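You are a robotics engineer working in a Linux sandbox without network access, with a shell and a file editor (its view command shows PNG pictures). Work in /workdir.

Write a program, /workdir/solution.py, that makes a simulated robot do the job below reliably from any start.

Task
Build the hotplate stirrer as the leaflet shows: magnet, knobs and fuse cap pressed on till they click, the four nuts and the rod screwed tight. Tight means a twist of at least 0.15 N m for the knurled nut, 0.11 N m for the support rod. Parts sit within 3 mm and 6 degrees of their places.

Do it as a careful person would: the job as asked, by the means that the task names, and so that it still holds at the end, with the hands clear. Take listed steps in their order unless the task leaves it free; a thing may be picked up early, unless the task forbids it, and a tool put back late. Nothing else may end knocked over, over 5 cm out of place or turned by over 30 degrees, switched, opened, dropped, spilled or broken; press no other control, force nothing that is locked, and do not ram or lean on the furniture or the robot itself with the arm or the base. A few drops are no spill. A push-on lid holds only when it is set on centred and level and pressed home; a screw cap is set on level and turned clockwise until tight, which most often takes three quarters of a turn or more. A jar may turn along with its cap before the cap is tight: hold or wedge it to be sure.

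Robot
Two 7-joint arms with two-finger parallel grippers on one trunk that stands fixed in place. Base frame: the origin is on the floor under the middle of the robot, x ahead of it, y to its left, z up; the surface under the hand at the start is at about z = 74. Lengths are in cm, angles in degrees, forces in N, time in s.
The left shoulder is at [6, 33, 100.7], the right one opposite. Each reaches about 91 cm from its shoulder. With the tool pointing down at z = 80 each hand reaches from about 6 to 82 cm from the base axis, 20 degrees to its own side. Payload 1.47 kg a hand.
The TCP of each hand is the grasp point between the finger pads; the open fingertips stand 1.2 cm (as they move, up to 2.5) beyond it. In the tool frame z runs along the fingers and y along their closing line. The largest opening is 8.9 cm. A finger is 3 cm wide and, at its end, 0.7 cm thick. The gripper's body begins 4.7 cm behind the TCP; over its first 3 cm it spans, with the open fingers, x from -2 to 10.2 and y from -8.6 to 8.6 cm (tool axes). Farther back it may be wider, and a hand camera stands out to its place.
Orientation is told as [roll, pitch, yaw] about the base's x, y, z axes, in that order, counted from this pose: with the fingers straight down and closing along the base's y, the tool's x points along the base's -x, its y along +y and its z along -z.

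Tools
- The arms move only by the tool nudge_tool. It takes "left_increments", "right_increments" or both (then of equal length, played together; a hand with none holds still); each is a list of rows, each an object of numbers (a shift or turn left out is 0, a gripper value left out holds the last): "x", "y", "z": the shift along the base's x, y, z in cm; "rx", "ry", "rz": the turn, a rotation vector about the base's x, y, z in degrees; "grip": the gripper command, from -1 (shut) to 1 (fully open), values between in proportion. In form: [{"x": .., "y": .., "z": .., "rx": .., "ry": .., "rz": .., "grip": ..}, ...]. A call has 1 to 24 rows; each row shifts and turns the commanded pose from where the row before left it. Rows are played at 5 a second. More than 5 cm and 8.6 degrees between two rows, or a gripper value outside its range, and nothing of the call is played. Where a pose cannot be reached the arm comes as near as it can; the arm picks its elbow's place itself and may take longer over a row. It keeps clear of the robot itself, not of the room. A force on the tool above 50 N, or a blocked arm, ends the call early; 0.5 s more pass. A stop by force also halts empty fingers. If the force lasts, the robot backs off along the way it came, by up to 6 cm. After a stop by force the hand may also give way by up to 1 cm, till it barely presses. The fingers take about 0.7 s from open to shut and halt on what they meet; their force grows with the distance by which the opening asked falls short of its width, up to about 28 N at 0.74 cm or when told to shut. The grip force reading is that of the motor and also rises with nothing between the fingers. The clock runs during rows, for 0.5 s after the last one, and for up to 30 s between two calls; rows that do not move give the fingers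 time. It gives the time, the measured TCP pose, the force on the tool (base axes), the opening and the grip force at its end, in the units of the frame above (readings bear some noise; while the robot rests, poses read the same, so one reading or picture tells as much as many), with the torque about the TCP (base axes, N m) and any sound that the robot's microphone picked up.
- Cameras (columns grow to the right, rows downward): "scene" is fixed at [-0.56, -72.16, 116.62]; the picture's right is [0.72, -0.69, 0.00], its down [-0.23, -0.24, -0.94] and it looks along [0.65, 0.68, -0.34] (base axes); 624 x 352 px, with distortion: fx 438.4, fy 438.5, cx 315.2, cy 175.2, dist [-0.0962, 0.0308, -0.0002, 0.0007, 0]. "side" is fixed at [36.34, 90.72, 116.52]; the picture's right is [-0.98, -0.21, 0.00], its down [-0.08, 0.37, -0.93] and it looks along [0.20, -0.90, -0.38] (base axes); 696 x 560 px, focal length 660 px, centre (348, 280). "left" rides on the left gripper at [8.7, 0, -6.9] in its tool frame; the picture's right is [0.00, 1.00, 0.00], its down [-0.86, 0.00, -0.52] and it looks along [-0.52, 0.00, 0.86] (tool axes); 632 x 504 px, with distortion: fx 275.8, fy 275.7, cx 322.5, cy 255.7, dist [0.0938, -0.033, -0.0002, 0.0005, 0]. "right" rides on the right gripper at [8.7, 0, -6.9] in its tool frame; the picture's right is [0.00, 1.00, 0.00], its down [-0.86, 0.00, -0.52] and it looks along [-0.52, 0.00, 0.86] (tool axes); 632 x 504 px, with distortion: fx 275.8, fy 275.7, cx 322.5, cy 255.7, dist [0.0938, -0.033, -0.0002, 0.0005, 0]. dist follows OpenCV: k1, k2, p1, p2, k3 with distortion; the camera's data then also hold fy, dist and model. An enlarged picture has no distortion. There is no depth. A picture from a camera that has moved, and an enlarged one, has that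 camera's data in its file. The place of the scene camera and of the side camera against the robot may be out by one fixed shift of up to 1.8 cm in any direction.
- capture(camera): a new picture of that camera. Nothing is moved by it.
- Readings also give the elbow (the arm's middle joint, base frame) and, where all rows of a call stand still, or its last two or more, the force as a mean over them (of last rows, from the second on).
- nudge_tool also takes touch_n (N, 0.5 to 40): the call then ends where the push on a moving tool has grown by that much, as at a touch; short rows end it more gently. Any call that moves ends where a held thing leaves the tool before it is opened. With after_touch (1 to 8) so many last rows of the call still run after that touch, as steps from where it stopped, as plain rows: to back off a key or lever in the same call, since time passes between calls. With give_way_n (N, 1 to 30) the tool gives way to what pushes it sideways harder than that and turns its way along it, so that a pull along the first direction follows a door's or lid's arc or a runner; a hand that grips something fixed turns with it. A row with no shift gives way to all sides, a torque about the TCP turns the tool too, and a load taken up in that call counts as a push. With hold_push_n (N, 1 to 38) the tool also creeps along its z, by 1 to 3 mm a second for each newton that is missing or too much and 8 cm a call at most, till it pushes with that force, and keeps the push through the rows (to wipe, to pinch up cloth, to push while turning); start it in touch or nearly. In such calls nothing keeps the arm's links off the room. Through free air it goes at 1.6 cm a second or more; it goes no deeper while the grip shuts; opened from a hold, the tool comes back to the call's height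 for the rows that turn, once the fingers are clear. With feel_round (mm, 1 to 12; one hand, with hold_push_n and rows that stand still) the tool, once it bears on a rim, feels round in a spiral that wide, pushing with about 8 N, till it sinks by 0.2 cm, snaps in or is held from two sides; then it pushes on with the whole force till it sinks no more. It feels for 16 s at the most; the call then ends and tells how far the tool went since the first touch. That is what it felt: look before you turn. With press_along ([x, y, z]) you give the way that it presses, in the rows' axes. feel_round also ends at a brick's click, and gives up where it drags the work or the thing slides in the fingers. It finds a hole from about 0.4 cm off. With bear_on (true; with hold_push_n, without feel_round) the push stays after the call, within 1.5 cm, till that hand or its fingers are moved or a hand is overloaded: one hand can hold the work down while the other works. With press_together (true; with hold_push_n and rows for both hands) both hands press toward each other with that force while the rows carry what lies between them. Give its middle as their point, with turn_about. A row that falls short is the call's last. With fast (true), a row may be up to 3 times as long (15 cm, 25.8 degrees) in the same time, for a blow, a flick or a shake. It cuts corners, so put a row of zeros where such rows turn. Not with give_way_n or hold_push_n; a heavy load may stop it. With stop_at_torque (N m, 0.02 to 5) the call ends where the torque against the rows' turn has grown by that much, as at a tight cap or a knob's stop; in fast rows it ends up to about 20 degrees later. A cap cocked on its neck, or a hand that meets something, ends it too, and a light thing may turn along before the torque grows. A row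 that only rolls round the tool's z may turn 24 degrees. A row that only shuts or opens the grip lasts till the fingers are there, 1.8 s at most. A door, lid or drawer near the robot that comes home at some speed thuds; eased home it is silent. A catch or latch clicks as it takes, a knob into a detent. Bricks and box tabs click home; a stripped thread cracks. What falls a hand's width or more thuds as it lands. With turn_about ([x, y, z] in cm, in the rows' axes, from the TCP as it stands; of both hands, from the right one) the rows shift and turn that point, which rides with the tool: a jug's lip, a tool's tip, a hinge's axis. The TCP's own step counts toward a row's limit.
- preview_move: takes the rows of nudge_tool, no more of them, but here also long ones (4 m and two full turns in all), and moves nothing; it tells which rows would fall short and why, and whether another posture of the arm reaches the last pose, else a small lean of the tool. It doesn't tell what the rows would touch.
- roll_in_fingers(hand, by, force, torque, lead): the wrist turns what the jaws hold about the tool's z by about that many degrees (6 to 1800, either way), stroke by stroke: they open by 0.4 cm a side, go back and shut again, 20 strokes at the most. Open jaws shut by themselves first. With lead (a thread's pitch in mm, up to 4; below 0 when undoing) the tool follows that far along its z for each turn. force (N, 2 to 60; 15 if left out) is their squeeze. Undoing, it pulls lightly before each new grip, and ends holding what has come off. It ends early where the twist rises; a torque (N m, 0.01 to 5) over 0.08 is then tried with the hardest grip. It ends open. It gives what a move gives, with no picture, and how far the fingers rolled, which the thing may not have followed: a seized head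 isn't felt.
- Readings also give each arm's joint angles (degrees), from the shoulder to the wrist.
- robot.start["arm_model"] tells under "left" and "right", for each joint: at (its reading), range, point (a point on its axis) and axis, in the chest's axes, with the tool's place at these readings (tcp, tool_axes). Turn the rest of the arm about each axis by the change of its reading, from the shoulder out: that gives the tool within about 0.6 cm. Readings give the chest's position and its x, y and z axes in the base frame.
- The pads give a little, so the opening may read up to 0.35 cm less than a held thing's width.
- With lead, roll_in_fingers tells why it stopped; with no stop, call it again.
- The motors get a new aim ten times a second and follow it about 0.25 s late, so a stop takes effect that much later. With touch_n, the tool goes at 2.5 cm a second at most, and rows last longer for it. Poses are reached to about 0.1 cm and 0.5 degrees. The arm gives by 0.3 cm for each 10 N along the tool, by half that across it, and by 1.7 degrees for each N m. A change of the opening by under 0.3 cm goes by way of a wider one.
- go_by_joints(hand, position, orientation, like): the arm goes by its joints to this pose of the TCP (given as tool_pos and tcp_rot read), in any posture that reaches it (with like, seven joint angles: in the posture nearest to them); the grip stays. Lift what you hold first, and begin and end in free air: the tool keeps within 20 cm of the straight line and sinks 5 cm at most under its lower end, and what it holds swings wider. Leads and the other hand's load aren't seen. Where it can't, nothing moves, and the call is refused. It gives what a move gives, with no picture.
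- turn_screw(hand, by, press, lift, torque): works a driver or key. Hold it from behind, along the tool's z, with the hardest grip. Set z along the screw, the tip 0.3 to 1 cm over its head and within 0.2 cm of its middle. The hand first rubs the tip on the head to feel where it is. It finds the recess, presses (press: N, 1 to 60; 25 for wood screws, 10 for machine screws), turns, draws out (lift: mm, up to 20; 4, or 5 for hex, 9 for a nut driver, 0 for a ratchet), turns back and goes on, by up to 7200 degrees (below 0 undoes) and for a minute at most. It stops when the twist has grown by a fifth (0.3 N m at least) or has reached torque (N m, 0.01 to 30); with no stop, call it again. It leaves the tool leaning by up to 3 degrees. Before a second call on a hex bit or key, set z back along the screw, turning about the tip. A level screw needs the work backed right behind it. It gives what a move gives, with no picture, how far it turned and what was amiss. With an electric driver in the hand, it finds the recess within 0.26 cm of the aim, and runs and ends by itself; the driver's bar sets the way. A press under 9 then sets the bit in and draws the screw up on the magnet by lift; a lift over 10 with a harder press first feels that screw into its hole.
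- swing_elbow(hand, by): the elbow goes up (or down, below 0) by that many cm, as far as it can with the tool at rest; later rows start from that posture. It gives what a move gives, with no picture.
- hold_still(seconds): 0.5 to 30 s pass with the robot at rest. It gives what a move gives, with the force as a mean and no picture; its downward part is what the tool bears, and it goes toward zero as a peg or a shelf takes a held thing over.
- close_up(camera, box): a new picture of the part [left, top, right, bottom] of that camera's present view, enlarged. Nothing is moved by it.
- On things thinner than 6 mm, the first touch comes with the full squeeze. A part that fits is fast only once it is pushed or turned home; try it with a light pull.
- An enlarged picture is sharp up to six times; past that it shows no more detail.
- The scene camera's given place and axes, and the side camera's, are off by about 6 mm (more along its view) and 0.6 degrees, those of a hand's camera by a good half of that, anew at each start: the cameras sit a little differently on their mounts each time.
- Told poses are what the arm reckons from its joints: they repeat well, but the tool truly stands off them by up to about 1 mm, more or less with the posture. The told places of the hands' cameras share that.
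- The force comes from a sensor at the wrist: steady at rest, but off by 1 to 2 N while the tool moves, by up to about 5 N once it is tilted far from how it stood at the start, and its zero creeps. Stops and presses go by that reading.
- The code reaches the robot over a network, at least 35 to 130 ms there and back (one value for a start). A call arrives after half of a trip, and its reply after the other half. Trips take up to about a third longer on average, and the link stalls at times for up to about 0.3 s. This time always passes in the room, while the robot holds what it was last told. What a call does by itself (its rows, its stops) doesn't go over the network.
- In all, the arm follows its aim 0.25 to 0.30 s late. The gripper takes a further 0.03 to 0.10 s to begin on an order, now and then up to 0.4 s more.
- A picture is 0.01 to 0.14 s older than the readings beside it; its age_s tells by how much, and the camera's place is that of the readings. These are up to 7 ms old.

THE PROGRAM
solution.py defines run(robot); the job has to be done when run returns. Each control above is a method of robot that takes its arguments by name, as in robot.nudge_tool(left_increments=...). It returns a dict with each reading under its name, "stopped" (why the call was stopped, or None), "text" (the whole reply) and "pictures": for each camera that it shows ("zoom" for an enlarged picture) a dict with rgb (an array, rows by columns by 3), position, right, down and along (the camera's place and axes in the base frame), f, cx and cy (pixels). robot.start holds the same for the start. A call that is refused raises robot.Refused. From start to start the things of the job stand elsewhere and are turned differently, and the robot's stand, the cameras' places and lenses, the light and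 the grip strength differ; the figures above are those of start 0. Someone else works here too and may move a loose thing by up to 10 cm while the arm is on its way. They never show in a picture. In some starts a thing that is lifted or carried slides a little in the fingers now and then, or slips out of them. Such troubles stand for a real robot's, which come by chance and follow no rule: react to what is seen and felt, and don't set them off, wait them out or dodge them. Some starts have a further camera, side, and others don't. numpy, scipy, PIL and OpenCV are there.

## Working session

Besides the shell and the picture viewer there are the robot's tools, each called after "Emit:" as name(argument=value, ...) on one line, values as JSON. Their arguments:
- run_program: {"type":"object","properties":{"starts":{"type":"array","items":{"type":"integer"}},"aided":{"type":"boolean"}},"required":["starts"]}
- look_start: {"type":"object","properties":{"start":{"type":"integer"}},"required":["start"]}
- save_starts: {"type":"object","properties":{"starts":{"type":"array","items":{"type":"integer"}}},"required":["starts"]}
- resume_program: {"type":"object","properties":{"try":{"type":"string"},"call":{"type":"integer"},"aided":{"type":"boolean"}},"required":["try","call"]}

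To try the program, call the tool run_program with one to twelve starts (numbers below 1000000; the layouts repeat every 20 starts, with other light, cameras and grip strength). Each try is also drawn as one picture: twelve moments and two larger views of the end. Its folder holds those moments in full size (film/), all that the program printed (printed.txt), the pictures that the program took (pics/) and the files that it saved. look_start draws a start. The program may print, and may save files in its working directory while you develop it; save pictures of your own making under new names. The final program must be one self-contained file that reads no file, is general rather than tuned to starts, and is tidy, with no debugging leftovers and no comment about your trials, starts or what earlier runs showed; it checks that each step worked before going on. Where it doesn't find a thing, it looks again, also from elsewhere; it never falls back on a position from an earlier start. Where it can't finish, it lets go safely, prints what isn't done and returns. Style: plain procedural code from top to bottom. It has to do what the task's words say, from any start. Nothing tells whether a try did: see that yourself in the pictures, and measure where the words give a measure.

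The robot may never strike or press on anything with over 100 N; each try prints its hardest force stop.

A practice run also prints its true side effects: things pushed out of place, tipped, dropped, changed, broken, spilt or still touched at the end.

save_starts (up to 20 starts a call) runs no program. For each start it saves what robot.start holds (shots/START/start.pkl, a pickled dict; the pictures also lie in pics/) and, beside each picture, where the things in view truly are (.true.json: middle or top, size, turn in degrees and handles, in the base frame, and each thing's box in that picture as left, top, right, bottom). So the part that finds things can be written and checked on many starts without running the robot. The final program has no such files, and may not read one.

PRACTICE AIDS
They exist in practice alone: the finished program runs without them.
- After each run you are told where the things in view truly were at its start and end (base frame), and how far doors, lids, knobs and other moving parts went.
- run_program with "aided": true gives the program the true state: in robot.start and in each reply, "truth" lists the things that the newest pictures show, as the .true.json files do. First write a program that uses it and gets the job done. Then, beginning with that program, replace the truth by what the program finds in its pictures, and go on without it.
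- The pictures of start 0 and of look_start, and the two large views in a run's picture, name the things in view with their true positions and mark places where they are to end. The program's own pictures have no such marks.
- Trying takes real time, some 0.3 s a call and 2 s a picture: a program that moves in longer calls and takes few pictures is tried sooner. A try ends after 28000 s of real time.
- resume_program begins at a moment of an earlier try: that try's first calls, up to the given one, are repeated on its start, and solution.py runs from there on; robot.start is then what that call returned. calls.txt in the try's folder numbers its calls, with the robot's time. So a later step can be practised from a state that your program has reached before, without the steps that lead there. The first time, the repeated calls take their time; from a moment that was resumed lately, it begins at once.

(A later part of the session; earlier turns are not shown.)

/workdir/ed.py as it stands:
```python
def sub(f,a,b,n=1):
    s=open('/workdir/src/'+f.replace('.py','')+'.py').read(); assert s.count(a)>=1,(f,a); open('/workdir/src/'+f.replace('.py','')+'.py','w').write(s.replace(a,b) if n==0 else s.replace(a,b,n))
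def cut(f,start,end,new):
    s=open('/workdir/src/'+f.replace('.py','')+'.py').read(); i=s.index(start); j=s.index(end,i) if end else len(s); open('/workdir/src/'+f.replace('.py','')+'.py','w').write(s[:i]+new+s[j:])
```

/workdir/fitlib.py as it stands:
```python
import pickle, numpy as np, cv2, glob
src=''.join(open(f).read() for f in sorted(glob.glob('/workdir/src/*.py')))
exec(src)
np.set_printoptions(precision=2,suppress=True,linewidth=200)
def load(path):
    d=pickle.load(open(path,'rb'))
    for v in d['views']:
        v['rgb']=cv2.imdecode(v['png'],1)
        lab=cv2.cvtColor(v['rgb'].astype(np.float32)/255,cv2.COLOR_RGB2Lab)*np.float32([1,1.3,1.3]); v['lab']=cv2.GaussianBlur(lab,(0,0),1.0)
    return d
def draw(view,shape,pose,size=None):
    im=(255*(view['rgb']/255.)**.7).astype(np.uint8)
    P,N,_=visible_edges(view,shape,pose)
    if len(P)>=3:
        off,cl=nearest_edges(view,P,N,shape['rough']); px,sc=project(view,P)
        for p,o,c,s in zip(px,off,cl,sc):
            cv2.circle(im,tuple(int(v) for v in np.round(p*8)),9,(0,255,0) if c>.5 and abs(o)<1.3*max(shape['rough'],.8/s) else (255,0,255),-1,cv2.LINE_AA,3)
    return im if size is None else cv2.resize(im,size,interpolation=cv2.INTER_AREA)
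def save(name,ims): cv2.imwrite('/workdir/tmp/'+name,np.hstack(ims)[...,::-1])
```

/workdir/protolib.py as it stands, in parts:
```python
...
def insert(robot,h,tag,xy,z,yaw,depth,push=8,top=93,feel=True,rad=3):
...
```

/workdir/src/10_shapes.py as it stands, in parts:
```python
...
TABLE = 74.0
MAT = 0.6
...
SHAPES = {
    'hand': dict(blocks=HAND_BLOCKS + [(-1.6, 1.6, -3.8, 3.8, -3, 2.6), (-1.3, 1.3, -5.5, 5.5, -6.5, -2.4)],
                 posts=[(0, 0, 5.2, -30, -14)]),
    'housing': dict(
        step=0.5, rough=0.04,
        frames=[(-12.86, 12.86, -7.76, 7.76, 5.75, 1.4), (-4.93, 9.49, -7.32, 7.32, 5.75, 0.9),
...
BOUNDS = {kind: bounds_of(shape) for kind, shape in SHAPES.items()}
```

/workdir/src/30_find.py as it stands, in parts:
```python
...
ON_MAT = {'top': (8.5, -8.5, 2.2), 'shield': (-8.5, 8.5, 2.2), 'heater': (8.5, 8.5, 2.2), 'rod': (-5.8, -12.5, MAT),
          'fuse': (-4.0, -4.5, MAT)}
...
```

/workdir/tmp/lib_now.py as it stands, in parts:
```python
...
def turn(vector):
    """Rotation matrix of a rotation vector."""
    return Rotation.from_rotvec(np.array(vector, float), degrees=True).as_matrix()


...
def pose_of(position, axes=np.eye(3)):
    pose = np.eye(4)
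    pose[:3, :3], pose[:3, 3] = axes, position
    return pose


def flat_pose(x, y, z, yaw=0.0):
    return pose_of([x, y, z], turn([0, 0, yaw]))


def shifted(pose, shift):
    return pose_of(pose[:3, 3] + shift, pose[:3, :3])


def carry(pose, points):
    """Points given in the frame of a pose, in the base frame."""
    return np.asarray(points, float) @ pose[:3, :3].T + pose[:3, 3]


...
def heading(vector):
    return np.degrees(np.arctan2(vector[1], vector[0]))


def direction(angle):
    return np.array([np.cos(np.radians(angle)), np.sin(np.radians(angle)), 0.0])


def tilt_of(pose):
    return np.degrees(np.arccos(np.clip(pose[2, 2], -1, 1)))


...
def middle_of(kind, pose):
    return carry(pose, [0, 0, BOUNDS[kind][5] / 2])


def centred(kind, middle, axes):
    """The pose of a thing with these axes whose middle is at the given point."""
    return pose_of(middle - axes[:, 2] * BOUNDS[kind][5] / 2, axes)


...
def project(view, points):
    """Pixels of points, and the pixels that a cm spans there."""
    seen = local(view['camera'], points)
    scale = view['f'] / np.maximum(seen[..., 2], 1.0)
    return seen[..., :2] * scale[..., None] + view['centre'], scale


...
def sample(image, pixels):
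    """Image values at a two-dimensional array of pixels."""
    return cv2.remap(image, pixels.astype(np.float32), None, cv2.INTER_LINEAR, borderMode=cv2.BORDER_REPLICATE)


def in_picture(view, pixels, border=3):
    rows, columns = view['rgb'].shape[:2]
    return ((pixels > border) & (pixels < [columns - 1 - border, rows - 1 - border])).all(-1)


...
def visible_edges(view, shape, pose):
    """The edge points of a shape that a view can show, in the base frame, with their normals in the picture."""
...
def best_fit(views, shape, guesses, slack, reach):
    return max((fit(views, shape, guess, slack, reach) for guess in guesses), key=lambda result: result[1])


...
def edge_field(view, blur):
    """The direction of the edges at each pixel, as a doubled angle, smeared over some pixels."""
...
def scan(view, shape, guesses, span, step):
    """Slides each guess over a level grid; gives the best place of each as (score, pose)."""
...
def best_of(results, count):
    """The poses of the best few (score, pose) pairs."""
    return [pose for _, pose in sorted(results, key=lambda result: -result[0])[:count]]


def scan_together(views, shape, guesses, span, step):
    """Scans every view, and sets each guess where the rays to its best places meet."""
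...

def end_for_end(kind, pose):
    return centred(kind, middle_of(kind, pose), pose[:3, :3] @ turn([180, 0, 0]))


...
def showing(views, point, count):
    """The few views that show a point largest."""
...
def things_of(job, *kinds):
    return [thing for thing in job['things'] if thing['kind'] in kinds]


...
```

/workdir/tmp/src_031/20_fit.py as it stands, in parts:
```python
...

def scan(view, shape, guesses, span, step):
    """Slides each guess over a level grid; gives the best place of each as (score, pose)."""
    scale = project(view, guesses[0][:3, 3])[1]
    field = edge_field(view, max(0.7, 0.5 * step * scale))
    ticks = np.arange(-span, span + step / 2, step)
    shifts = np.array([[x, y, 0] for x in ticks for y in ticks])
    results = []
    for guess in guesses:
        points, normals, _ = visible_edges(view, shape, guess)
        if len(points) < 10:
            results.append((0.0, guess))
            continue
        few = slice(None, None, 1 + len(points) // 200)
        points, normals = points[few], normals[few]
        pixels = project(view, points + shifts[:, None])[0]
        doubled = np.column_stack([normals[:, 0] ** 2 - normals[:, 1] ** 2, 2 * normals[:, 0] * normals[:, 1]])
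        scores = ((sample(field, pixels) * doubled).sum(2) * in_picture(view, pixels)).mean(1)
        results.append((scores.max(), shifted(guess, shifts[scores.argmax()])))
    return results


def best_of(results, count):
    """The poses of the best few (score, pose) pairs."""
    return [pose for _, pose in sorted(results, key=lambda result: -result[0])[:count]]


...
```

```bash
cd /workdir; cat > tmp/t_top_find.py <<'E'
import sys, time; sys.path.insert(0,'/workdir')
from fitlib import *
WHOLE = {'rod': dict(SHAPES['rod'], rough=0.05),
         'fuse': dict(step=0.08, rough=0.025, posts=[(0, 0, 0.31, 0, 3.15)], rings=[(0, 0, 0.3, z) for z in (0, 0.62, 2.54, 3.15)])}
def measure_toppled(views, kind, middle, span):
    shape, step = WHOLE[kind], 0.5 if kind == 'rod' else 0.15
    middle = np.r_[middle[:2], TABLE + MAT + BOUNDS[kind][1] * 0.7]
    guesses = [centred(kind, middle, turn([0, 0, way]) @ turn([0, 90, 0])) for way in (range(0, 360, 5) if kind == 'rod' else range(0, 180, 12))]
    found = [pose for view in views for pose in best_of(scan(view, shape, guesses, span, step), 3)]
    # refine
    results = []
    for pose in found:
        tipped = [centred(kind, middle_of(kind, pose), pose[:3, :3] @ turn([a, b, 0]) @ turn([0, c, 0])) for a in (-2, 0, 2) for b in (-16, -8, 0, 8, 16) for c in ((0, 180) if kind == 'rod' else (0,))]
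        results += sorted(scan_together(views, shape, tipped, 6 * step, step / 2), key=lambda r: -r[0])[:1]
    return best_fit(views, shape, found + best_of(results, 4), [0.7, 0.7, 0.7, 6, 6, 6], step)
if __name__ == '__main__':
    kind = sys.argv[1]; rows = []
    for s in map(int, sys.argv[2:]):
        V = load(f'runs/032_start{s}/views.pkl')['views']; job = pickle.load(open(f'runs/032_start{s}/job_drop.pkl', 'rb'))
        mat = things_of(job, 'plates mat')[0]['pose']; middle = carry(mat, ON_MAT[kind])
        views = showing(V[7:], middle, 3)
        t0 = time.time(); pose, sup = measure_toppled(views, kind, middle, 18 if kind == 'rod' else 7)
        print(s, middle, middle_of(kind, pose), 'tilt %.0f way %.0f sup %.2f' % (tilt_of(pose), heading(pose[:3, 2]), sup), 'cpu %.1f' % (time.time() - t0), flush=True)
        v = showing(V[7:], middle_of(kind, pose), 1) or views
        im = draw(v[0], WHOLE[kind], pose)
        if kind == 'fuse':
            c = project(v[0], middle_of(kind, pose))[0]; im = cv2.getRectSubPix(im, (158, 126), tuple(map(float, c)))
        rows.append(cv2.resize(im, (474, 378)))
    cv2.imwrite(f'tmp/topple_{kind}_{sys.argv[2]}.png', np.vstack([np.hstack(rows[i:i + 3]) for i in range(0, len(rows), 3)])[..., ::-1])
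E
export OMP_NUM_THREADS=1 OPENBLAS_NUM_THREADS=1
(timeout 280 python3 tmp/t_top_find.py rod 100 101 102 103 104 107 > tmp/o1.txt 2>&1 &  timeout 280 python3 tmp/t_top_find.py rod 108 125 126 129 130 151 > tmp/o2.txt 2>&1; wait); cat tmp/o1.txt tmp/o2.txt
```

```text
100 [47.43 18.17 74.6 ] [57.18 10.71 75.29] tilt 91 way -5 sup 0.42 cpu 16.8
101 [54.52 22.97 74.6 ] [64.46 19.51 77.89] tilt 89 way -32 sup 0.45 cpu 16.6
102 [52.53 19.27 74.6 ] [38.3  27.81 74.29] tilt 93 way -88 sup 0.62 cpu 17.1
103 [45.13 29.33 74.6 ] [39.46 32.64 72.24] tilt 90 way -57 sup 0.65 cpu 10.9
104 [40.69 12.32 74.6 ] [48.12  4.7  77.08] tilt 106 way 137 sup 0.47 cpu 16.2
107 [56.99  7.78 74.59] [55.42 -8.53 74.58] tilt 107 way -85 sup 0.58 cpu 17.5
108 [59.09 17.45 74.6 ] [63.95  2.5  75.29] tilt 89 way 69 sup 0.41 cpu 17.2
125 [50.85 18.5  74.6 ] [58.52 11.92 78.22] tilt 72 way -35 sup 0.49 cpu 17.2
126 [56.32 23.84 74.6 ] [62.84 14.83 75.4 ] tilt 92 way 178 sup 0.64 cpu 17.7
129 [50.57 17.64 74.6 ] [59.28 11.56 75.43] tilt 91 way -176 sup 0.37 cpu 17.5
130 [49.59  6.47 74.6 ] [61.13  3.51 76.1 ] tilt 90 way -3 sup 0.51 cpu 17.1
151 [44.13 22.43 74.6 ] [56.32 19.1  76.72] tilt 107 way -1 sup 0.72 cpu 10.6
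```

```bash
cd /workdir; cat > tmp/m_drop2.py <<'E'
import sys; sys.path.insert(0,'/workdir')
from fitlib import *
S=[100,101,102,103,104,107,108,125,126,129,130,151]
ims=[]
for s in S:
    V=load(f'runs/032_start{s}/views.pkl')['views']; job = pickle.load(open(f'runs/032_start{s}/job_drop.pkl', 'rb'))
    mat = things_of(job, 'plates mat')[0]['pose']; middle = carry(mat, ON_MAT['rod'])
    if s==100: print([np.round(v['tool'][:3,3]).tolist() for v in V])
    # orthophoto from all views
    g=np.stack(np.meshgrid(np.linspace(25,-25,400),np.linspace(25,-25,400),[0.5],indexing='ij'),-1)[:,:,0]+middle
    best=np.zeros(g.shape[:2]); out=np.zeros(g.shape,np.uint8)
    for v in V:
        px,sc=project(v,g); ok=in_picture(v,px)*(sample(v['open'].astype(np.float32),px)>.9)
        ray=g-v['camera'][:3,3]; q=-ray[...,2]/np.linalg.norm(ray,axis=2)*ok
        m=q>best; best[m]=q[m]; out[m]=sample(v['rgb'],px)[m]
    ims.append(out)
cv2.imwrite('tmp/m_drop.png',np.vstack([np.hstack(ims[i:i+4]) for i in (0,4,8)])[...,::-1])
E
python3 tmp/m_drop2.py
```

```text
[[48.0, 44.0, 102.0], [76.0, 33.0, 101.0], [44.0, 6.0, 102.0], [68.0, 12.0, 104.0], [48.0, -44.0, 102.0], [76.0, -33.0, 101.0], [44.0, -6.0, 102.0], [68.0, -12.0, 104.0], [33.0, 21.0, 104.0], [55.0, 21.0, 104.0], [55.0, 21.0, 104.0], [33.0, -25.0, 104.0], [55.0, -25.0, 104.0], [55.0, -25.0, 104.0]]
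```

View /workdir/tmp/m_drop.png

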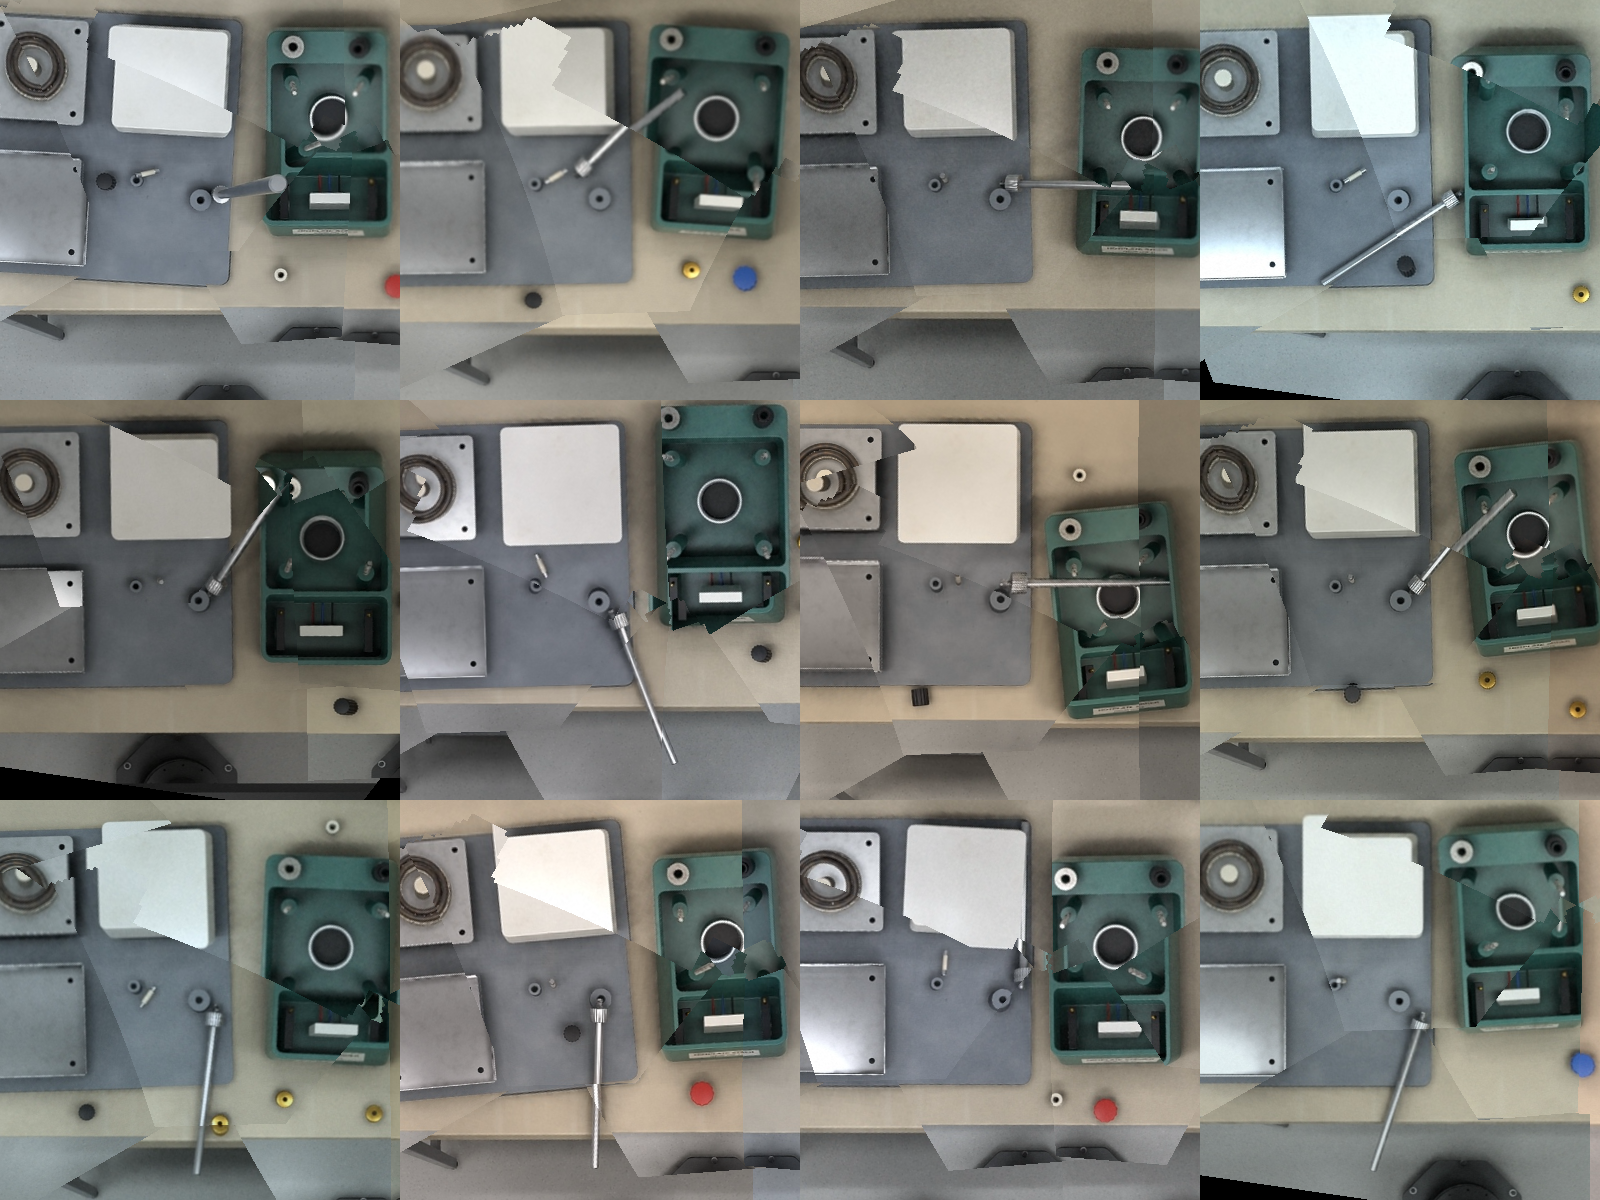

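```bash
cd /workdir; cat > tmp/t_top_find.py <<'E'
import sys, time; sys.path.insert(0,'/workdir')
from fitlib import *
def scanj(views, shape, guesses, span, step):
    fields = [edge_field(view, max(0.7, 0.5 * step * project(view, guesses[0][:3, 3])[1])) for view in views]
    ticks = np.arange(-span, span + step / 2, step)
    shifts = np.array([[x, y, 0] for x in ticks for y in ticks])
    results = []
    for guess in guesses:
        scores = np.zeros(len(shifts))
        for view, field in zip(views, fields):
            points, normals, _ = visible_edges(view, shape, guess)
            if len(points) >= 10:
                few = slice(None, None, 1 + len(points) // 200)
                points, normals = points[few], normals[few]
                pixels = project(view, points + shifts[:, None])[0]
                doubled = np.column_stack([normals[:, 0] ** 2 - normals[:, 1] ** 2, 2 * normals[:, 0] * normals[:, 1]])
                scores += ((sample(field, pixels) * doubled).sum(2) * in_picture(view, pixels)).mean(1) / len(views)
        results.append((scores.max(), shifted(guess, shifts[scores.argmax()])))
    return results
WHOLE = {'rod': dict(SHAPES['rod'], rough=0.05),
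         'fuse': dict(step=0.08, rough=0.025, posts=[(0, 0, 0.31, 0, 3.15)], rings=[(0, 0, 0.3, z) for z in (0, 0.62, 2.54, 3.15)])}
STUB = dict(step=0.3, rough=0.05, posts=[(0, 0, 0.5, 2.9, 6.5), (0, 0, 1.1, 1.3, 2.85)], rings=[(0, 0, 1.06, 2.9), (0, 0, 1.1, 1.3)])
def measure_toppled(views, kind, foot, span):
    shape = WHOLE[kind]
    if kind == 'rod':
        guesses = [pose_of([*foot[:2], TABLE + 1.1], turn([0, 0, way]) @ turn([0, tilt, 0])) for way in range(0, 360, 12) for tilt in (56, 72, 90)]
        found = best_of(scanj(views, STUB, guesses, span, 0.4), 6)
        swung = [pose @ pose_of([0, 0, 2], turn([a, b, 0])) @ pose_of([0, 0, -2]) for pose in found for a in range(-6, 7, 3) for b in range(-9, 10, 3)]
        return best_fit(views, shape, best_of(scanj(views, shape, swung, 0.6, 0.3), 8), [0.5, 0.5, 0.5, 3, 3, 3], 0.4)
    guesses = [pose_of([*foot[:2], TABLE + z], turn([0, 0, way]) @ turn([0, 90, 0])) for way in range(0, 180, 12) for z in (0.3, 0.9)]
    return best_fit(views, shape, best_of(scanj(views, shape, guesses, span, 0.2), 8), [0.3, 0.3, 0.3, 8, 8, 8], 0.2)
if __name__ == '__main__':
    kind = sys.argv[1]; rows = []
    for s in map(int, sys.argv[2:]):
      for part in (slice(0, 8), slice(8, 14)):
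        V = load(f'runs/032_start{s}/views.pkl')['views'][part]; job = pickle.load(open(f'runs/032_start{s}/job_drop.pkl', 'rb'))
        mat = things_of(job, 'plates mat')[0]['pose']; middle = carry(mat, ON_MAT[kind])
        views = showing(V, middle, 3)
        t0 = time.time(); pose, sup = measure_toppled(views, kind, middle, 8)
        print(s, len(views), pose[:3, 3] - middle, 'tilt %.0f way %.0f sup %.2f' % (tilt_of(pose), heading(pose[:3, 2]), sup), 'cpu %.1f' % (time.time() - t0), flush=True)
        v = showing(V, middle_of(kind, pose), 1) or views
        im = draw(v[0], WHOLE[kind], pose)
        c = project(v[0], middle_of(kind, pose))[0]; im = cv2.getRectSubPix(im, (158, 126) if kind == 'fuse' else (316, 252), tuple(map(float, c)))
        rows.append(cv2.resize(im, (316, 252)))
    cv2.imwrite(f'tmp/topple_{kind}_{sys.argv[2]}.png', np.vstack([np.hstack(rows[i:i + 6]) for i in range(0, len(rows), 6)])[..., ::-1])
E
export OMP_NUM_THREADS=1 OPENBLAS_NUM_THREADS=1
(timeout 280 python3 tmp/t_top_find.py rod 100 101 102 103 104 107 > tmp/o1.txt 2>&1 &  timeout 280 python3 tmp/t_top_find.py rod 108 125 126 129 130 151 > tmp/o2.txt 2>&1; wait); cat tmp/o1.txt tmp/o2.txt; python3 -c "
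import cv2,numpy as np
cv2.imwrite('tmp/m.png',np.vstack([cv2.imread('tmp/topple_rod_%d.png'%s) for s in (100,108)]))"
```

```text
100 3 [ 8.31 -6.02  0.47] tilt 67 way 99 sup 0.45 cpu 2.5
100 3 [ 7.59 -7.16  0.49] tilt 90 way 87 sup 0.50 cpu 2.5
101 3 [2.89 3.57 0.61] tilt 68 way -53 sup 0.56 cpu 2.5
101 3 [-3.38 -7.52  0.37] tilt 47 way -112 sup 0.46 cpu 2.5
102 3 [2.59 0.06 0.47] tilt 62 way -99 sup 0.53 cpu 2.4
102 3 [ 8.12 -5.61  0.94] tilt 96 way 86 sup 0.55 cpu 2.5
103 2 [ 1.33 -7.93  0.48] tilt 89 way 123 sup 0.59 cpu 1.6
103 2 [ 1.4  -7.91  0.49] tilt 89 way 124 sup 0.60 cpu 1.6
104 3 [ 0.44 -0.77  0.31] tilt 62 way -40 sup 0.58 cpu 2.4
104 2 [-0.02 -1.35  0.4 ] tilt 63 way -37 sup 0.67 cpu 1.6
107 3 [-0.56 -1.26  1.01] tilt 98 way -158 sup 0.61 cpu 2.5
107 3 [-0.82 -1.26  0.75] tilt 98 way -158 sup 0.60 cpu 2.3
108 3 [ 5.92 -0.34  0.65] tilt 91 way 81 sup 0.26 cpu 2.6
108 3 [ 1.68 -5.16  0.52] tilt 70 way -177 sup 0.27 cpu 2.6
125 3 [ 0.54 -1.21  0.08] tilt 63 way -39 sup 0.66 cpu 2.5
125 3 [ 0.7  -0.92 -0.08] tilt 64 way -39 sup 0.57 cpu 2.6
126 3 [-0.42 -2.54  0.84] tilt 100 way 168 sup 0.56 cpu 2.5
126 3 [ 8.79 -4.99  0.42] tilt 93 way 89 sup 0.57 cpu 2.5
129 3 [ 8.   -0.26  0.22] tilt 84 way 99 sup 0.36 cpu 2.3
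129 3 [-5.24 -6.81  0.15] tilt 65 way -104 sup 0.36 cpu 2.4
130 3 [ 1.06 -2.63  0.52] tilt 90 way -1 sup 0.60 cpu 2.4
130 3 [-6.94 -7.17  0.53] tilt 91 way -89 sup 0.50 cpu 2.2
151 3 [-1.19 -2.83  0.63] tilt 93 way 164 sup 0.50 cpu 2.3
151 2 [-1.99 -2.73  0.47] tilt 59 way 164 sup 0.57 cpu 1.6
```

View /workdir/tmp/m.png

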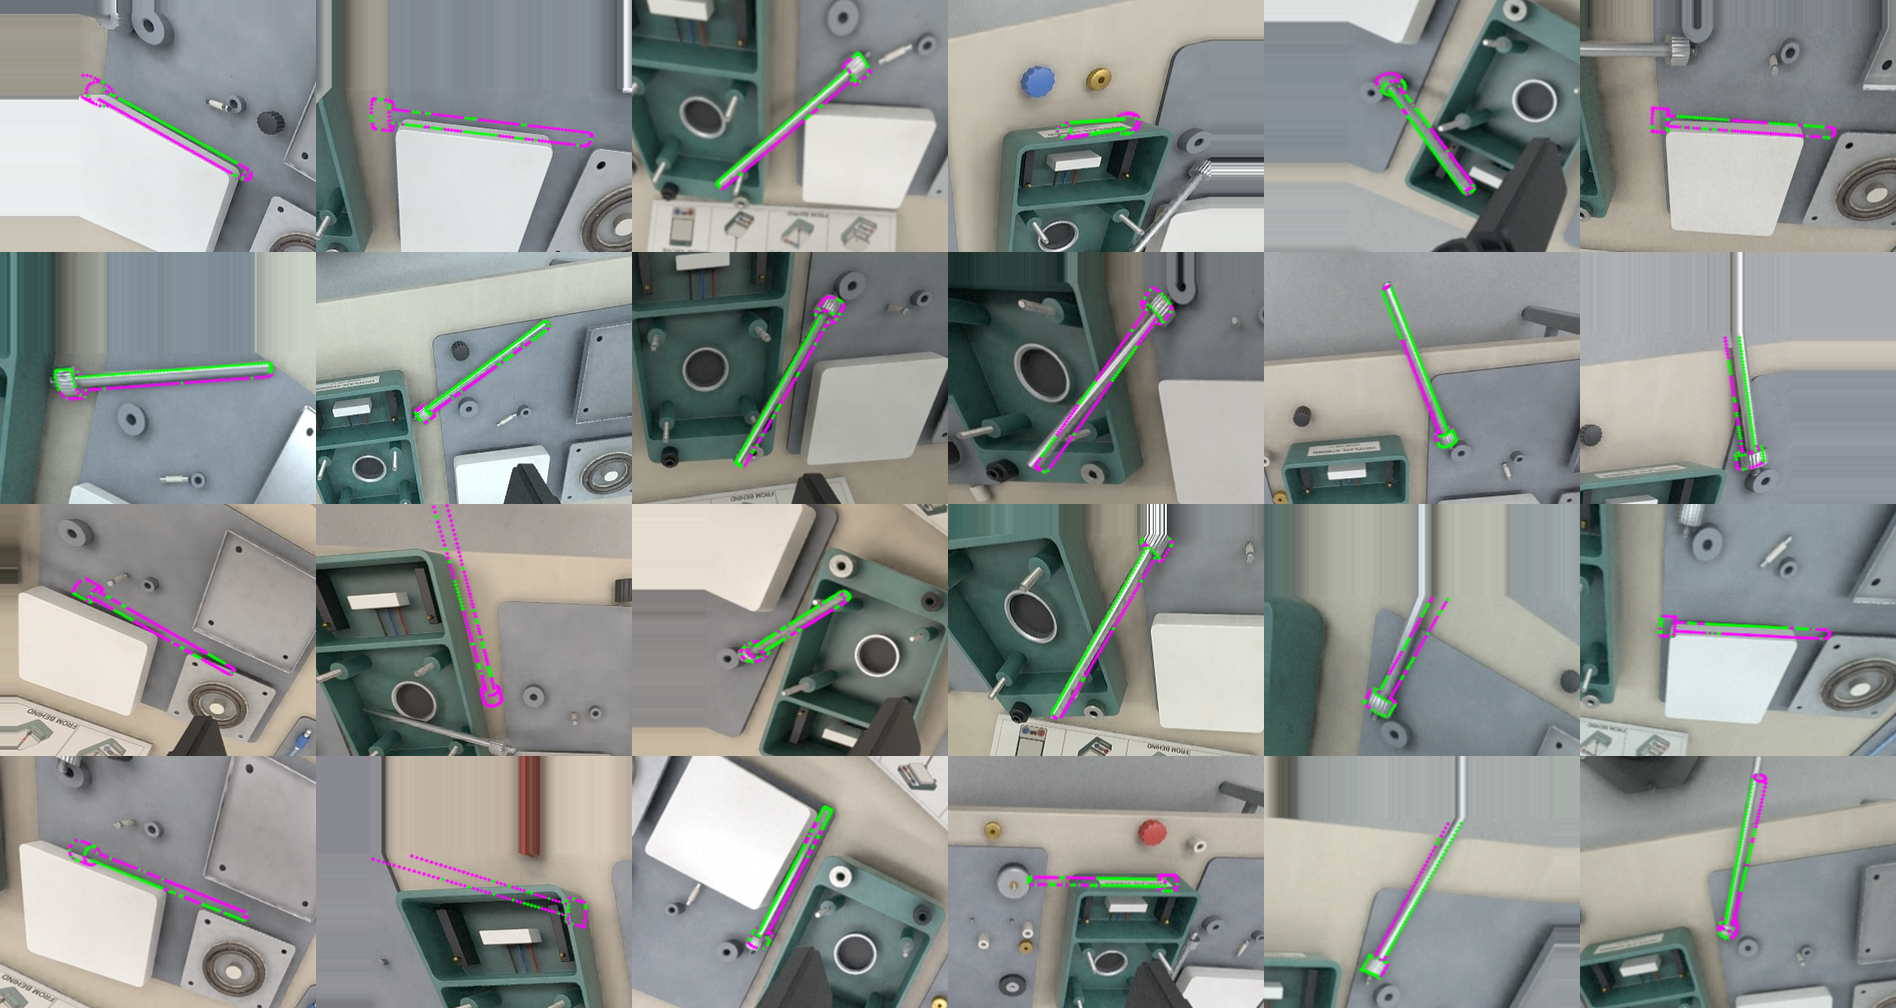

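```bash
cd /workdir; cp -r src tmp/src_032; grep -n "scan(" src/*.py | cut -c1-170; cat > tmp/e1.py <<'E'
import sys; sys.path.insert(0,'/workdir')
from ed import *
cut('20_fit', 'def scan(view, shape', 'def best_of(', '''def scan(views, shape, guesses, span, step):
    """Slides each guess over a level grid; gives the place of each that suits all the views best, as (score, pose)."""
    fields = [edge_field(view, max(0.7, 0.5 * step * project(view, guesses[0][:3, 3])[1])) for view in views]
    ticks = np.arange(-span, span + step / 2, step)
    shifts = np.array([[x, y, 0] for x in ticks for y in ticks])
    results = []
    for guess in guesses:
        scores = np.zeros(len(shifts))
        for view, field in zip(views, fields):
            points, normals, _ = visible_edges(view, shape, guess)
            if len(points) >= 10:
                few = slice(None, None, 1 + len(points) // 200)
                points, normals = points[few], normals[few]
                pixels = project(view, points + shifts[:, None])[0]
                doubled = np.column_stack([normals[:, 0] ** 2 - normals[:, 1] ** 2, 2 * normals[:, 0] * normals[:, 1]])
                scores += ((sample(field, pixels) * doubled).sum(2) * in_picture(view, pixels)).mean(1)
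        results.append((scores.max(), shifted(guess, shifts[scores.argmax()] * scores.any())))
    return results


''')
E
cat ed.py; python3 tmp/e1.py; sed -i 's/\bscan(view, /scan([view], /g' src/*.py; grep -n "scan(" src/*.py | cut -c1-170; sed -n '/^def scan(/,/^def scan_together/p' src/20_fit.py
```

```text
src/20_fit.py:255:def scan(view, shape, guesses, span, step):
src/20_fit.py:285:    for guess, found in zip(guesses, zip(*[scan(view, shape, guesses, span, step) for view in views])):
src/30_find.py:54:    guesses = scan(view, shape, [pose_of([0, 0, z]) for z in np.arange(-1.2, 1.25, 0.1)], 1.3, 0.06)
src/30_find.py:113:    for pose in best_of(scan(view, SHAPES['motor'], [pose_of(place) for place in places], 3.1, 0.2), 10):
src/70_handle.py:137:    other = best_fit([view], SHAPES['housing'], best_of(scan(view, SHAPES['housing'], turned, 1.2, 0.12), 3), slack, 0.25)
src/70_handle.py:234:    for guess in best_of(scan(view, shape, slid, 0.1, 0.1), 3) if support < 0.65 else ():
src/80_top.py:175:    guesses = [housing['pose']] + best_of(scan(views[0], SHAPES['housing'], [housing['pose']], 1.2, 0.12), 1)
def sub(f,a,b,n=1):
    s=open('/workdir/src/'+f.replace('.py','')+'.py').read(); assert s.count(a)>=1,(f,a); open('/workdir/src/'+f.replace('.py','')+'.py','w').write(s.replace(a,b) if n==0 else s.replace(a,b,n))
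def cut(f,start,end,new):
    s=open('/workdir/src/'+f.replace('.py','')+'.py').read(); i=s.index(start); j=s.index(end,i) if end else len(s); open('/workdir/src/'+f.replace('.py','')+'.py','w').write(s[:i]+new+s[j:])
src/20_fit.py:255:def scan(views, shape, guesses, span, step):
src/20_fit.py:284:    for guess, found in zip(guesses, zip(*[scan([view], shape, guesses, span, step) for view in views])):
src/30_find.py:54:    guesses = scan([view], shape, [pose_of([0, 0, z]) for z in np.arange(-1.2, 1.25, 0.1)], 1.3, 0.06)
src/30_find.py:113:    for pose in best_of(scan([view], SHAPES['motor'], [pose_of(place) for place in places], 3.1, 0.2), 10):
src/70_handle.py:137:    other = best_fit([view], SHAPES['housing'], best_of(scan([view], SHAPES['housing'], turned, 1.2, 0.12), 3), slack, 0.25)
src/70_handle.py:234:    for guess in best_of(scan([view], shape, slid, 0.1, 0.1), 3) if support < 0.65 else ():
src/80_top.py:175:    guesses = [housing['pose']] + best_of(scan(views[0], SHAPES['housing'], [housing['pose']], 1.2, 0.12), 1)
def scan(views, shape, guesses, span, step):
    """Slides each guess over a level grid; gives the place of each that suits all the views best, as (score, pose)."""
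    fields = [edge_field(view, max(0.7, 0.5 * step * project(view, guesses[0][:3, 3])[1])) for view in views]
    ticks = np.arange(-span, span + step / 2, step)
    shifts = np.array([[x, y, 0] for x in ticks for y in ticks])
    results = []
    for guess in guesses:
        scores = np.zeros(len(shifts))
        for view, field in zip(views, fields):
            points, normals, _ = visible_edges(view, shape, guess)
            if len(points) >= 10:
                few = slice(None, None, 1 + len(points) // 200)
                points, normals = points[few], normals[few]
                pixels = project(view, points + shifts[:, None])[0]
                doubled = np.column_stack([normals[:, 0] ** 2 - normals[:, 1] ** 2, 2 * normals[:, 0] * normals[:, 1]])
                scores += ((sample(field, pixels) * doubled).sum(2) * in_picture(view, pixels)).mean(1)
        results.append((scores.max(), shifted(guess, shifts[scores.argmax()] * scores.any())))
    return results


def best_of(results, count):
    """The poses of the best few (score, pose) pairs."""
    return [pose for _, pose in sorted(results, key=lambda result: -result[0])[:count]]


def scan_together(views, shape, guesses, span, step):
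```

```bash
cd /workdir; sed -i 's/scan(views\[0\], /scan(views[:1], /' src/80_top.py; cat src/80_top.py
```

```text
# ---------------------------------------------------------------- the top plate, which is carried between both hands

SQUEEZE = 16
HOLD_HEIGHT = 1.1
CLEARANCE = 0.6
TOP_FOOT = 7.45


def side_hold(job, hand, stations, things):
    """The cost and the tool's pose, in the plate's frame, of the best way for the shut fingers to bear on their side."""
    side, points, options = SIDE[hand], hand_points(0), []
    for forward, outward, higher, yaw in product(range(-20, 41, 5), (0, 4, 8, 12, 16, 20, 25, 30, 35), (0, 0.4, 0.8), (0, 180)):
        axes = turn([0, -forward, 0]) @ turn([-side * outward, 0, 0]) @ turn([0, 0, yaw]) @ DOWN
        # A finger thickens in a step just behind its tip, and it bears with that step.
        edge = axes @ [0, -side * np.sign(axes[1, 1]) * 1.37, tip_reach(0) - 0.8]
        hold = pose_of([0, side * 6.8, HOLD_HEIGHT + higher] - edge, axes)
        cost = abs(forward) / 20 + abs(outward - 8) / 30 + 2 * higher
        options.append((cost + max(strain(job, hand, station @ hold, 175) for station in stations[::-5] + stations[:1]), hold))
    for need, (cost, hold) in product((0.25, -0.05), sorted(options, key=first)):
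        ends = [station @ shifted(hold, [0, side * CLEARANCE, -0.1]) for station in (stations[0], stations[-1])]
        tools = chain(ends, (station @ hold for station in stations))
        if cost < 12 and all(spare_reach(job, hand, tool) > 1.3 and arm_room(job, hand, tool, points, things).min() > need for tool in tools):
            return cost + 3 * (need < 0), hold
    return np.inf, None


def plate_way(job, start, seat, things):
    """The stations on the plate's way past the rod to above its seat, and the hands' holds, that suit the arms best."""
    hover = shifted(seat, [0, 0, 3.0])
    raised = flat_pose(start[0, 3], start[1, 3], hover[2, 3] + 0.5, heading(start[:3, 0]))
    ways = []
    for share, aside in product((1.0, 0.7), (0.0, -2.0, -4.0)):
        corners = [start, raised, shifted(hover, [share * (start[0, 3] - seat[0, 3]), aside, 0.5]), shifted(hover, [0, aside, 0.5]), hover]
        stations = [start] + [pose for a, b in zip(corners, corners[1:]) for pose in between(a, b, 1.5)]
        costs, holds = zip(*[side_hold(job, hand, stations + [seat], things) for hand in SIDE])
        ways.append((sum(costs) + 0.1 * abs(aside + 2), stations, dict(zip(SIDE, holds))))
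    cost, stations, holds = min(ways, key=first)
    if np.isinf(cost):
        raise RuntimeError('the hands have no room at the top plate')
    return stations, holds


def play_both(job, rows, **options):
    """Plays up to 24 rows for each hand together. Tells whether they were stopped."""
    return bool(note(job, job['robot'].nudge_tool(**{hand + '_increments': rows[hand] for hand in SIDE}, **options))['stopped'])


def shift_both(job, plate, outward, up, count, **options):
    """Moves both hands apart and up, in the axes of a plate's pose."""
    steps = {hand: plate[:3, :3] @ [0, side * outward, up] / count for hand, side in SIDE.items()}
    return play_both(job, {hand: [dict(zip('xyz', map(float, steps[hand])))] * count for hand in SIDE}, **options)


def fingertips(job):
    return [carry(tool_of(job, hand), [0, 0, tip_reach(0)]) for hand in SIDE]


def between_hands(job):
    """A frame that goes with both hands: midway between them, with its y toward the left one."""
    left, right = fingertips(job)
    forward = sum(axis * np.sign(axis[0]) for axis in [tool_of(job, hand)[:3, 0] for hand in SIDE])
    across, up = left - right, np.cross(forward, left - right)
    axes = np.column_stack([np.cross(across, up), across, up])
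    return pose_of((left + right) / 2, axes / np.linalg.norm(axes, axis=0))


def carry_between(job, plate, hold, poses):
    """Moves the plate through some poses while the hands press on it. Tells whether it got to the last one."""
    for done in range(0, len(poses), 14):
        start, part = between_hands(job) @ hold, poses[done:done + 14]
        part = between(start, part[0], 2.0, 4.0) + part[1:]
        rows = rows_along([pose @ pose_of([0, 0, HOLD_HEIGHT]) for pose in [start] + part])
        middle = carry(start, [0, 0, HOLD_HEIGHT]) - tool_of(job, 'right')[:3, 3]
        stopped = play_both(job, dict(left=rows, right=rows), hold_push_n=SQUEEZE, press_together=True, turn_about=middle.tolist())
        plate['pose'] = between_hands(job) @ hold
        if gap(*fingertips(job)) < job['span'] - 1.2:
            let_fall(job, plate)
            raise RuntimeError('the top plate has left the hands')
        if stopped or np.linalg.norm(plate['pose'][:3, 3] - part[-1][:3, 3]) > 1.3:
            return False
    return True


def lower_plate(job, plate, seat):
    """Measures the held plate and lowers it over the heater in shrinking circles, which find the fit and centre it."""
    views = [look(job, hand, subject=plate) for hand in SIDE]
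    pose, support = fit(views, SHAPES['top'], plate['pose'], [0.5, 0.2, 0.3, 1, 3, 1], 0.5)
    if support > 0.5:
        plate['pose'] = pose
    hold = np.linalg.solve(between_hands(job), plate['pose'])
    above, level = shifted(seat, [0, 0, 1.3]), shifted(seat, [0, 0, max(1.3, plate['pose'][2, 3] - seat[2, 3])])
    carry_between(job, plate, hold, between(plate['pose'], level, 0.4, 1.5) + between(level, above, 0.5))
    rows = np.arange(70)
    radii, heights = np.interp(rows, [3, 10, 34, 68], [0, 0.35, 0.42, 0]), np.interp(rows, [0, 5, 24, 36], [1.1, 0.7, 0.3, -0.15])
    carry_between(job, plate, hold, [shifted(seat, radii[row] * direction(26 * row) + [0, 0, heights[row]]) for row in rows])


def part_hands(job):
    """Draws the hands apart till they are clear of the plate. At first that only unbends the arms."""
    for _ in range(5):
        if gap(*fingertips(job)) < job['span'] + 0.9:
            shift_both(job, between_hands(job), 0.6, 0, 3)


def carry_top(job, plate, seat):
    """Takes the top plate between the shut fingers of both hands, and sets it over the heater."""
    start = min(like_poses('top', plate['pose']), key=lambda pose: abs(heading(pose[:3, 0])))
    for heater in things_of(job, 'heater'):
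        if gap(start[:3, 3], seat[:3, 3]) > 15 and inspect(job, heater):
            seat = flat_pose(*heater['pose'][:2, 3], seat[2, 3], heading(heater['pose'][:3, 0]))
    seat = squared_up('top', start, seat)
    stations, holds = plate_way(job, start, seat, all_but(job, plate))
    take_turn(job, 'left')
    for hand, side in SIDE.items():
        job['hand'], ready = hand, start @ shifted(holds[hand], [0, side * CLEARANCE, 3.0])
        travel(job, hand, ready, 0)
        settle(job, hand, ready)
    job['span'] = 0
    try:
        if shift_both(job, start, 0, -3.0, 10, touch_n=4):
            raise RuntimeError('the fingers met something at the top plate')
        shift_both(job, start, -0.3 - CLEARANCE, 0, 5)
        job['span'] = gap(*fingertips(job))
        carry_between(job, plate, np.linalg.solve(between_hands(job), start), [start] * 4)
        hold = np.linalg.solve(between_hands(job), start)
        if carry_between(job, plate, hold, between(start, stations[1], 0.3) + stations[2:]):
            lower_plate(job, plate, seat)
        else:
            passed = np.argmin([off_by(plate['pose'], station) for station in stations])
            carry_between(job, plate, hold, stations[passed:0:-1] + between(stations[1], start, 0.2))
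    finally:
        part_hands(job)
        shift_both(job, start, 0, 6, 4)
        park(job, 'right')
        job['hand'] = 'left'


def nudge_top(job, plate, pose, depth):
    """Pushes the top plate with shut fingers by some way, on the side to which the y of its pose points."""
    faces = {hand: pose @ flat_pose(0, 0, 0, 90 - 90 * side) for hand, side in SIDE.items()}
    holds = {hand: side_hold(job, hand, [faces[hand]] * 2, all_but(job, plate)) for hand in SIDE}
    hand = min(SIDE, key=lambda hand: holds[hand][0] + 0.5 * (hand != job['hand']))
    if holds[hand][1] is not None:
        touching, outward = faces[hand] @ holds[hand][1], direction(heading(pose[:3, 1]))
        beside = shifted(touching, CLEARANCE * outward)
        take_turn(job, hand)
        travel(job, hand, shifted(beside, [0, 0, 3.5]), 0)
        if not move_to(job, hand, beside, 0.4, touch_n=4):
            settle(job, hand, beside)
            move_to(job, hand, shifted(touching, -depth * outward), 0.12, touch_n=6)
        move_to(job, hand, shifted(beside, 0.3 * outward), 0.5)
        shift_by(job, hand, [0, 0, 3], 1.0)


def off_centre(job, plate):
    """How far the top plate lies off the middle of the studs, with the housing measured in the same views as the plate.

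    Where the plate hangs on an edge of the heater, it counts as further off toward its low side.
    """
    housing, slack = things_of(job, 'housing')[0], [0.3, 0.3, 0.001, 0.001, 0.001, 1.5]
    level = flat_pose(*plate['pose'][:2, 3], TABLE + TOP_FOOT, heading(plate['pose'][:3, 0]))
    hangs = [level @ pose_of([0, 0, 0.27], turn(4.6 * direction(way))) for way in range(0, 360, 90)]
    level, level_support = fit(job['views'], SHAPES['top'], level, slack, 0.2)
    hang, hang_support = best_fit(job['views'], SHAPES['top'], hangs, [0.4, 0.4, 0.1, 1, 1, 1.5], 0.3)
    if tilt_of(hang) > 3 and hang_support > level_support + 0.1:
        plate['pose'] = hang
    elif level_support > 0.6:
        plate['pose'] = level
    else:
        raise RuntimeError('the top plate is not over the heater')
    views = [dict(view, hidden_by=view['hidden_by'][:1] + [(SHAPES[thing['kind']], thing['pose']) for thing in all_but(job, housing)])
             for view in job['views']]
    guesses = [housing['pose']] + best_of(scan(views[:1], SHAPES['housing'], [housing['pose']], 1.2, 0.12), 1)
    pose, support = best_fit(views, SHAPES['housing'], guesses, slack, 0.3)
    if support > 0.4:
        set_pose(job, housing, pose)
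    return (carry(plate['pose'], [0, 0, 2.5]) - carry(housing['pose'], [*np.mean(STUDS, 0), 0])) * [1, 1, 0]


def centre_top(job, plate):
    """Nudges the top plate till it lies level in the middle, as it has more play on the heater than its place allows."""
    deeper, nudged = np.zeros(4), []
    for rounds in range(6):
        if not inspect(job, plate):
            raise RuntimeError('the top plate is not seen')
        off = off_centre(job, plate)
        if tilt_of(plate['pose']) < 1 and np.linalg.norm(off) < (0.17 if rounds < 3 else 0.26):
            return
        if np.linalg.norm(off) > 1.6 or rounds == 5:
            raise RuntimeError('the top plate is not in its seat')
        poses = sorted(like_poses('top', plate['pose']), key=lambda pose: (heading(pose[:3, 1]) + 45) % 360)
        proud = np.array([off @ pose[:3, 1] for pose in poses])
        deeper[nudged] += proud[nudged]
        nudged = np.flatnonzero(proud > 0.1)
        for side in nudged:
            nudge_top(job, plate, poses[side], proud[side] + deeper[side])
```

```bash
cd /workdir; cat > tmp/e2.py <<'E'
import sys; sys.path.insert(0,'/workdir')
from ed import *
sub('30_find', 'def end_for_end(', '''def measure_toppled(views, near, span):
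    """The pose of the rod where it lies or leans, with its foot within a span of a point; its knurled collar gives it away."""
    knurl = [(*(1.13 * direction(way))[:2], 1.3, *(1.13 * direction(way))[:2], 2.85) for way in range(120, 241, 20)]
    stub = dict(step=0.3, lines=knurl, posts=[(0, 0, 0.5, 2.9, 8.0), (0, 0, 1.1, 1.3, 2.85)], rings=SHAPES['rod']['rings'][1:])
    guesses = [flat_pose(*near[:2], TABLE + 1.1, way) @ pose_of([0, 0, 0], turn([0, tilt, 0]))
               for way in range(0, 360, 12) for tilt in (40, 56, 72, 90)]
    swings = [pose_of([0, 0, 2], turn([a, b, 0])) @ pose_of([0, 0, -2]) for a in range(-8, 9, 2) for b in range(-9, 10, 3)]
    guesses = [pose @ swing for pose in best_of(scan(views, stub, guesses, span, 0.4), 5) for swing in swings]
    guesses = best_of(scan(views, dict(SHAPES['rod'], lines=knurl), guesses, 0.6, 0.2), 6)
    return best_fit(views, dict(SHAPES['rod'], rough=0.05), guesses, [0.5, 0.5, 0.5, 3, 3, 3], 0.3)


def end_for_end(''')
E
python3 tmp/e2.py; python3 - <<'E'
s=open('/workdir/tmp/t_top_find.py').read()
i=s.index('def scanj'); j=s.index('WHOLE =')
s=s[:i]+s[j:]
i=s.index('STUB ='); j=s.index("if __name__")
s=s[:i]+s[j:]
s=s.replace("measure_toppled(views, kind, middle, 8)","measure_toppled(views, middle, 9)")
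open('/workdir/tmp/t_top_find.py','w').write(s)
E
export OMP_NUM_THREADS=1 OPENBLAS_NUM_THREADS=1
(timeout 280 python3 tmp/t_top_find.py rod 100 101 102 103 104 107 > tmp/o1.txt 2>&1 &  timeout 280 python3 tmp/t_top_find.py rod 108 125 126 129 130 151 > tmp/o2.txt 2>&1; wait); cat tmp/o1.txt tmp/o2.txt; python3 -c "
import cv2,numpy as np
cv2.imwrite('tmp/m.png',np.vstack([cv2.imread('tmp/topple_rod_%d.png'%s) for s in (100,108)]))"
```

```text
100 3 [-1.   -5.23  0.37] tilt 35 way -50 sup 0.45 cpu 6.4
100 3 [-2.84 -9.17  0.73] tilt 91 way -100 sup 0.32 cpu 6.5
101 3 [ 9.01 -0.84  0.59] tilt 45 way 129 sup 0.48 cpu 7.0
101 3 [-2.9  -8.38  0.08] tilt 62 way -107 sup 0.36 cpu 6.1
102 3 [ 8.52 -1.35  0.84] tilt 76 way 98 sup 0.40 cpu 6.3
102 3 [6.81 0.54 0.68] tilt 80 way 93 sup 0.40 cpu 6.7
103 2 [8.55 7.63 0.82] tilt 51 way -116 sup 0.51 cpu 4.8
103 2 [ 8.92 -7.44  0.37] tilt 31 way -178 sup 0.53 cpu 4.9
104 3 [ 2.35 -3.62  0.52] tilt 31 way -44 sup 0.43 cpu 6.5
104 2 [8.65 6.06 0.68] tilt 39 way -145 sup 0.49 cpu 4.3
107 3 [ 2.91 -5.43  0.53] tilt 77 way -3 sup 0.36 cpu 6.7
107 3 [ 8.41 -0.96  0.47] tilt 54 way 117 sup 0.32 cpu 6.5
108 3 [ 8.45 -1.23  0.26] tilt 85 way 94 sup 0.38 cpu 6.8
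108 3 [7.73 8.7  0.85] tilt 79 way -101 sup 0.35 cpu 6.9
125 3 [ 8.32 -1.73  0.47] tilt 56 way 111 sup 0.44 cpu 6.5
125 3 [ 0.62 -0.92 -0.06] tilt 64 way -39 sup 0.54 cpu 6.5
126 3 [ 7.32 -1.29  0.49] tilt 96 way 83 sup 0.36 cpu 6.9
126 3 [ 8.26 -9.19  0.17] tilt 64 way 172 sup 0.58 cpu 6.9
129 3 [ 1.93 -5.81  0.61] tilt 85 way 8 sup 0.45 cpu 6.8
129 3 [ 3.18 -6.48  0.43] tilt 54 way 168 sup 0.40 cpu 6.8
130 3 [ 8.05 -3.71  0.89] tilt 100 way 1 sup 0.46 cpu 6.8
130 3 [7.37 1.27 1.23] tilt 97 way 81 sup 0.42 cpu 6.3
151 3 [-4.1  -5.1  -0.25] tilt 79 way -0 sup 0.51 cpu 6.7
151 2 [ 2.14 -7.45  0.85] tilt 39 way 167 sup 0.57 cpu 4.3
```

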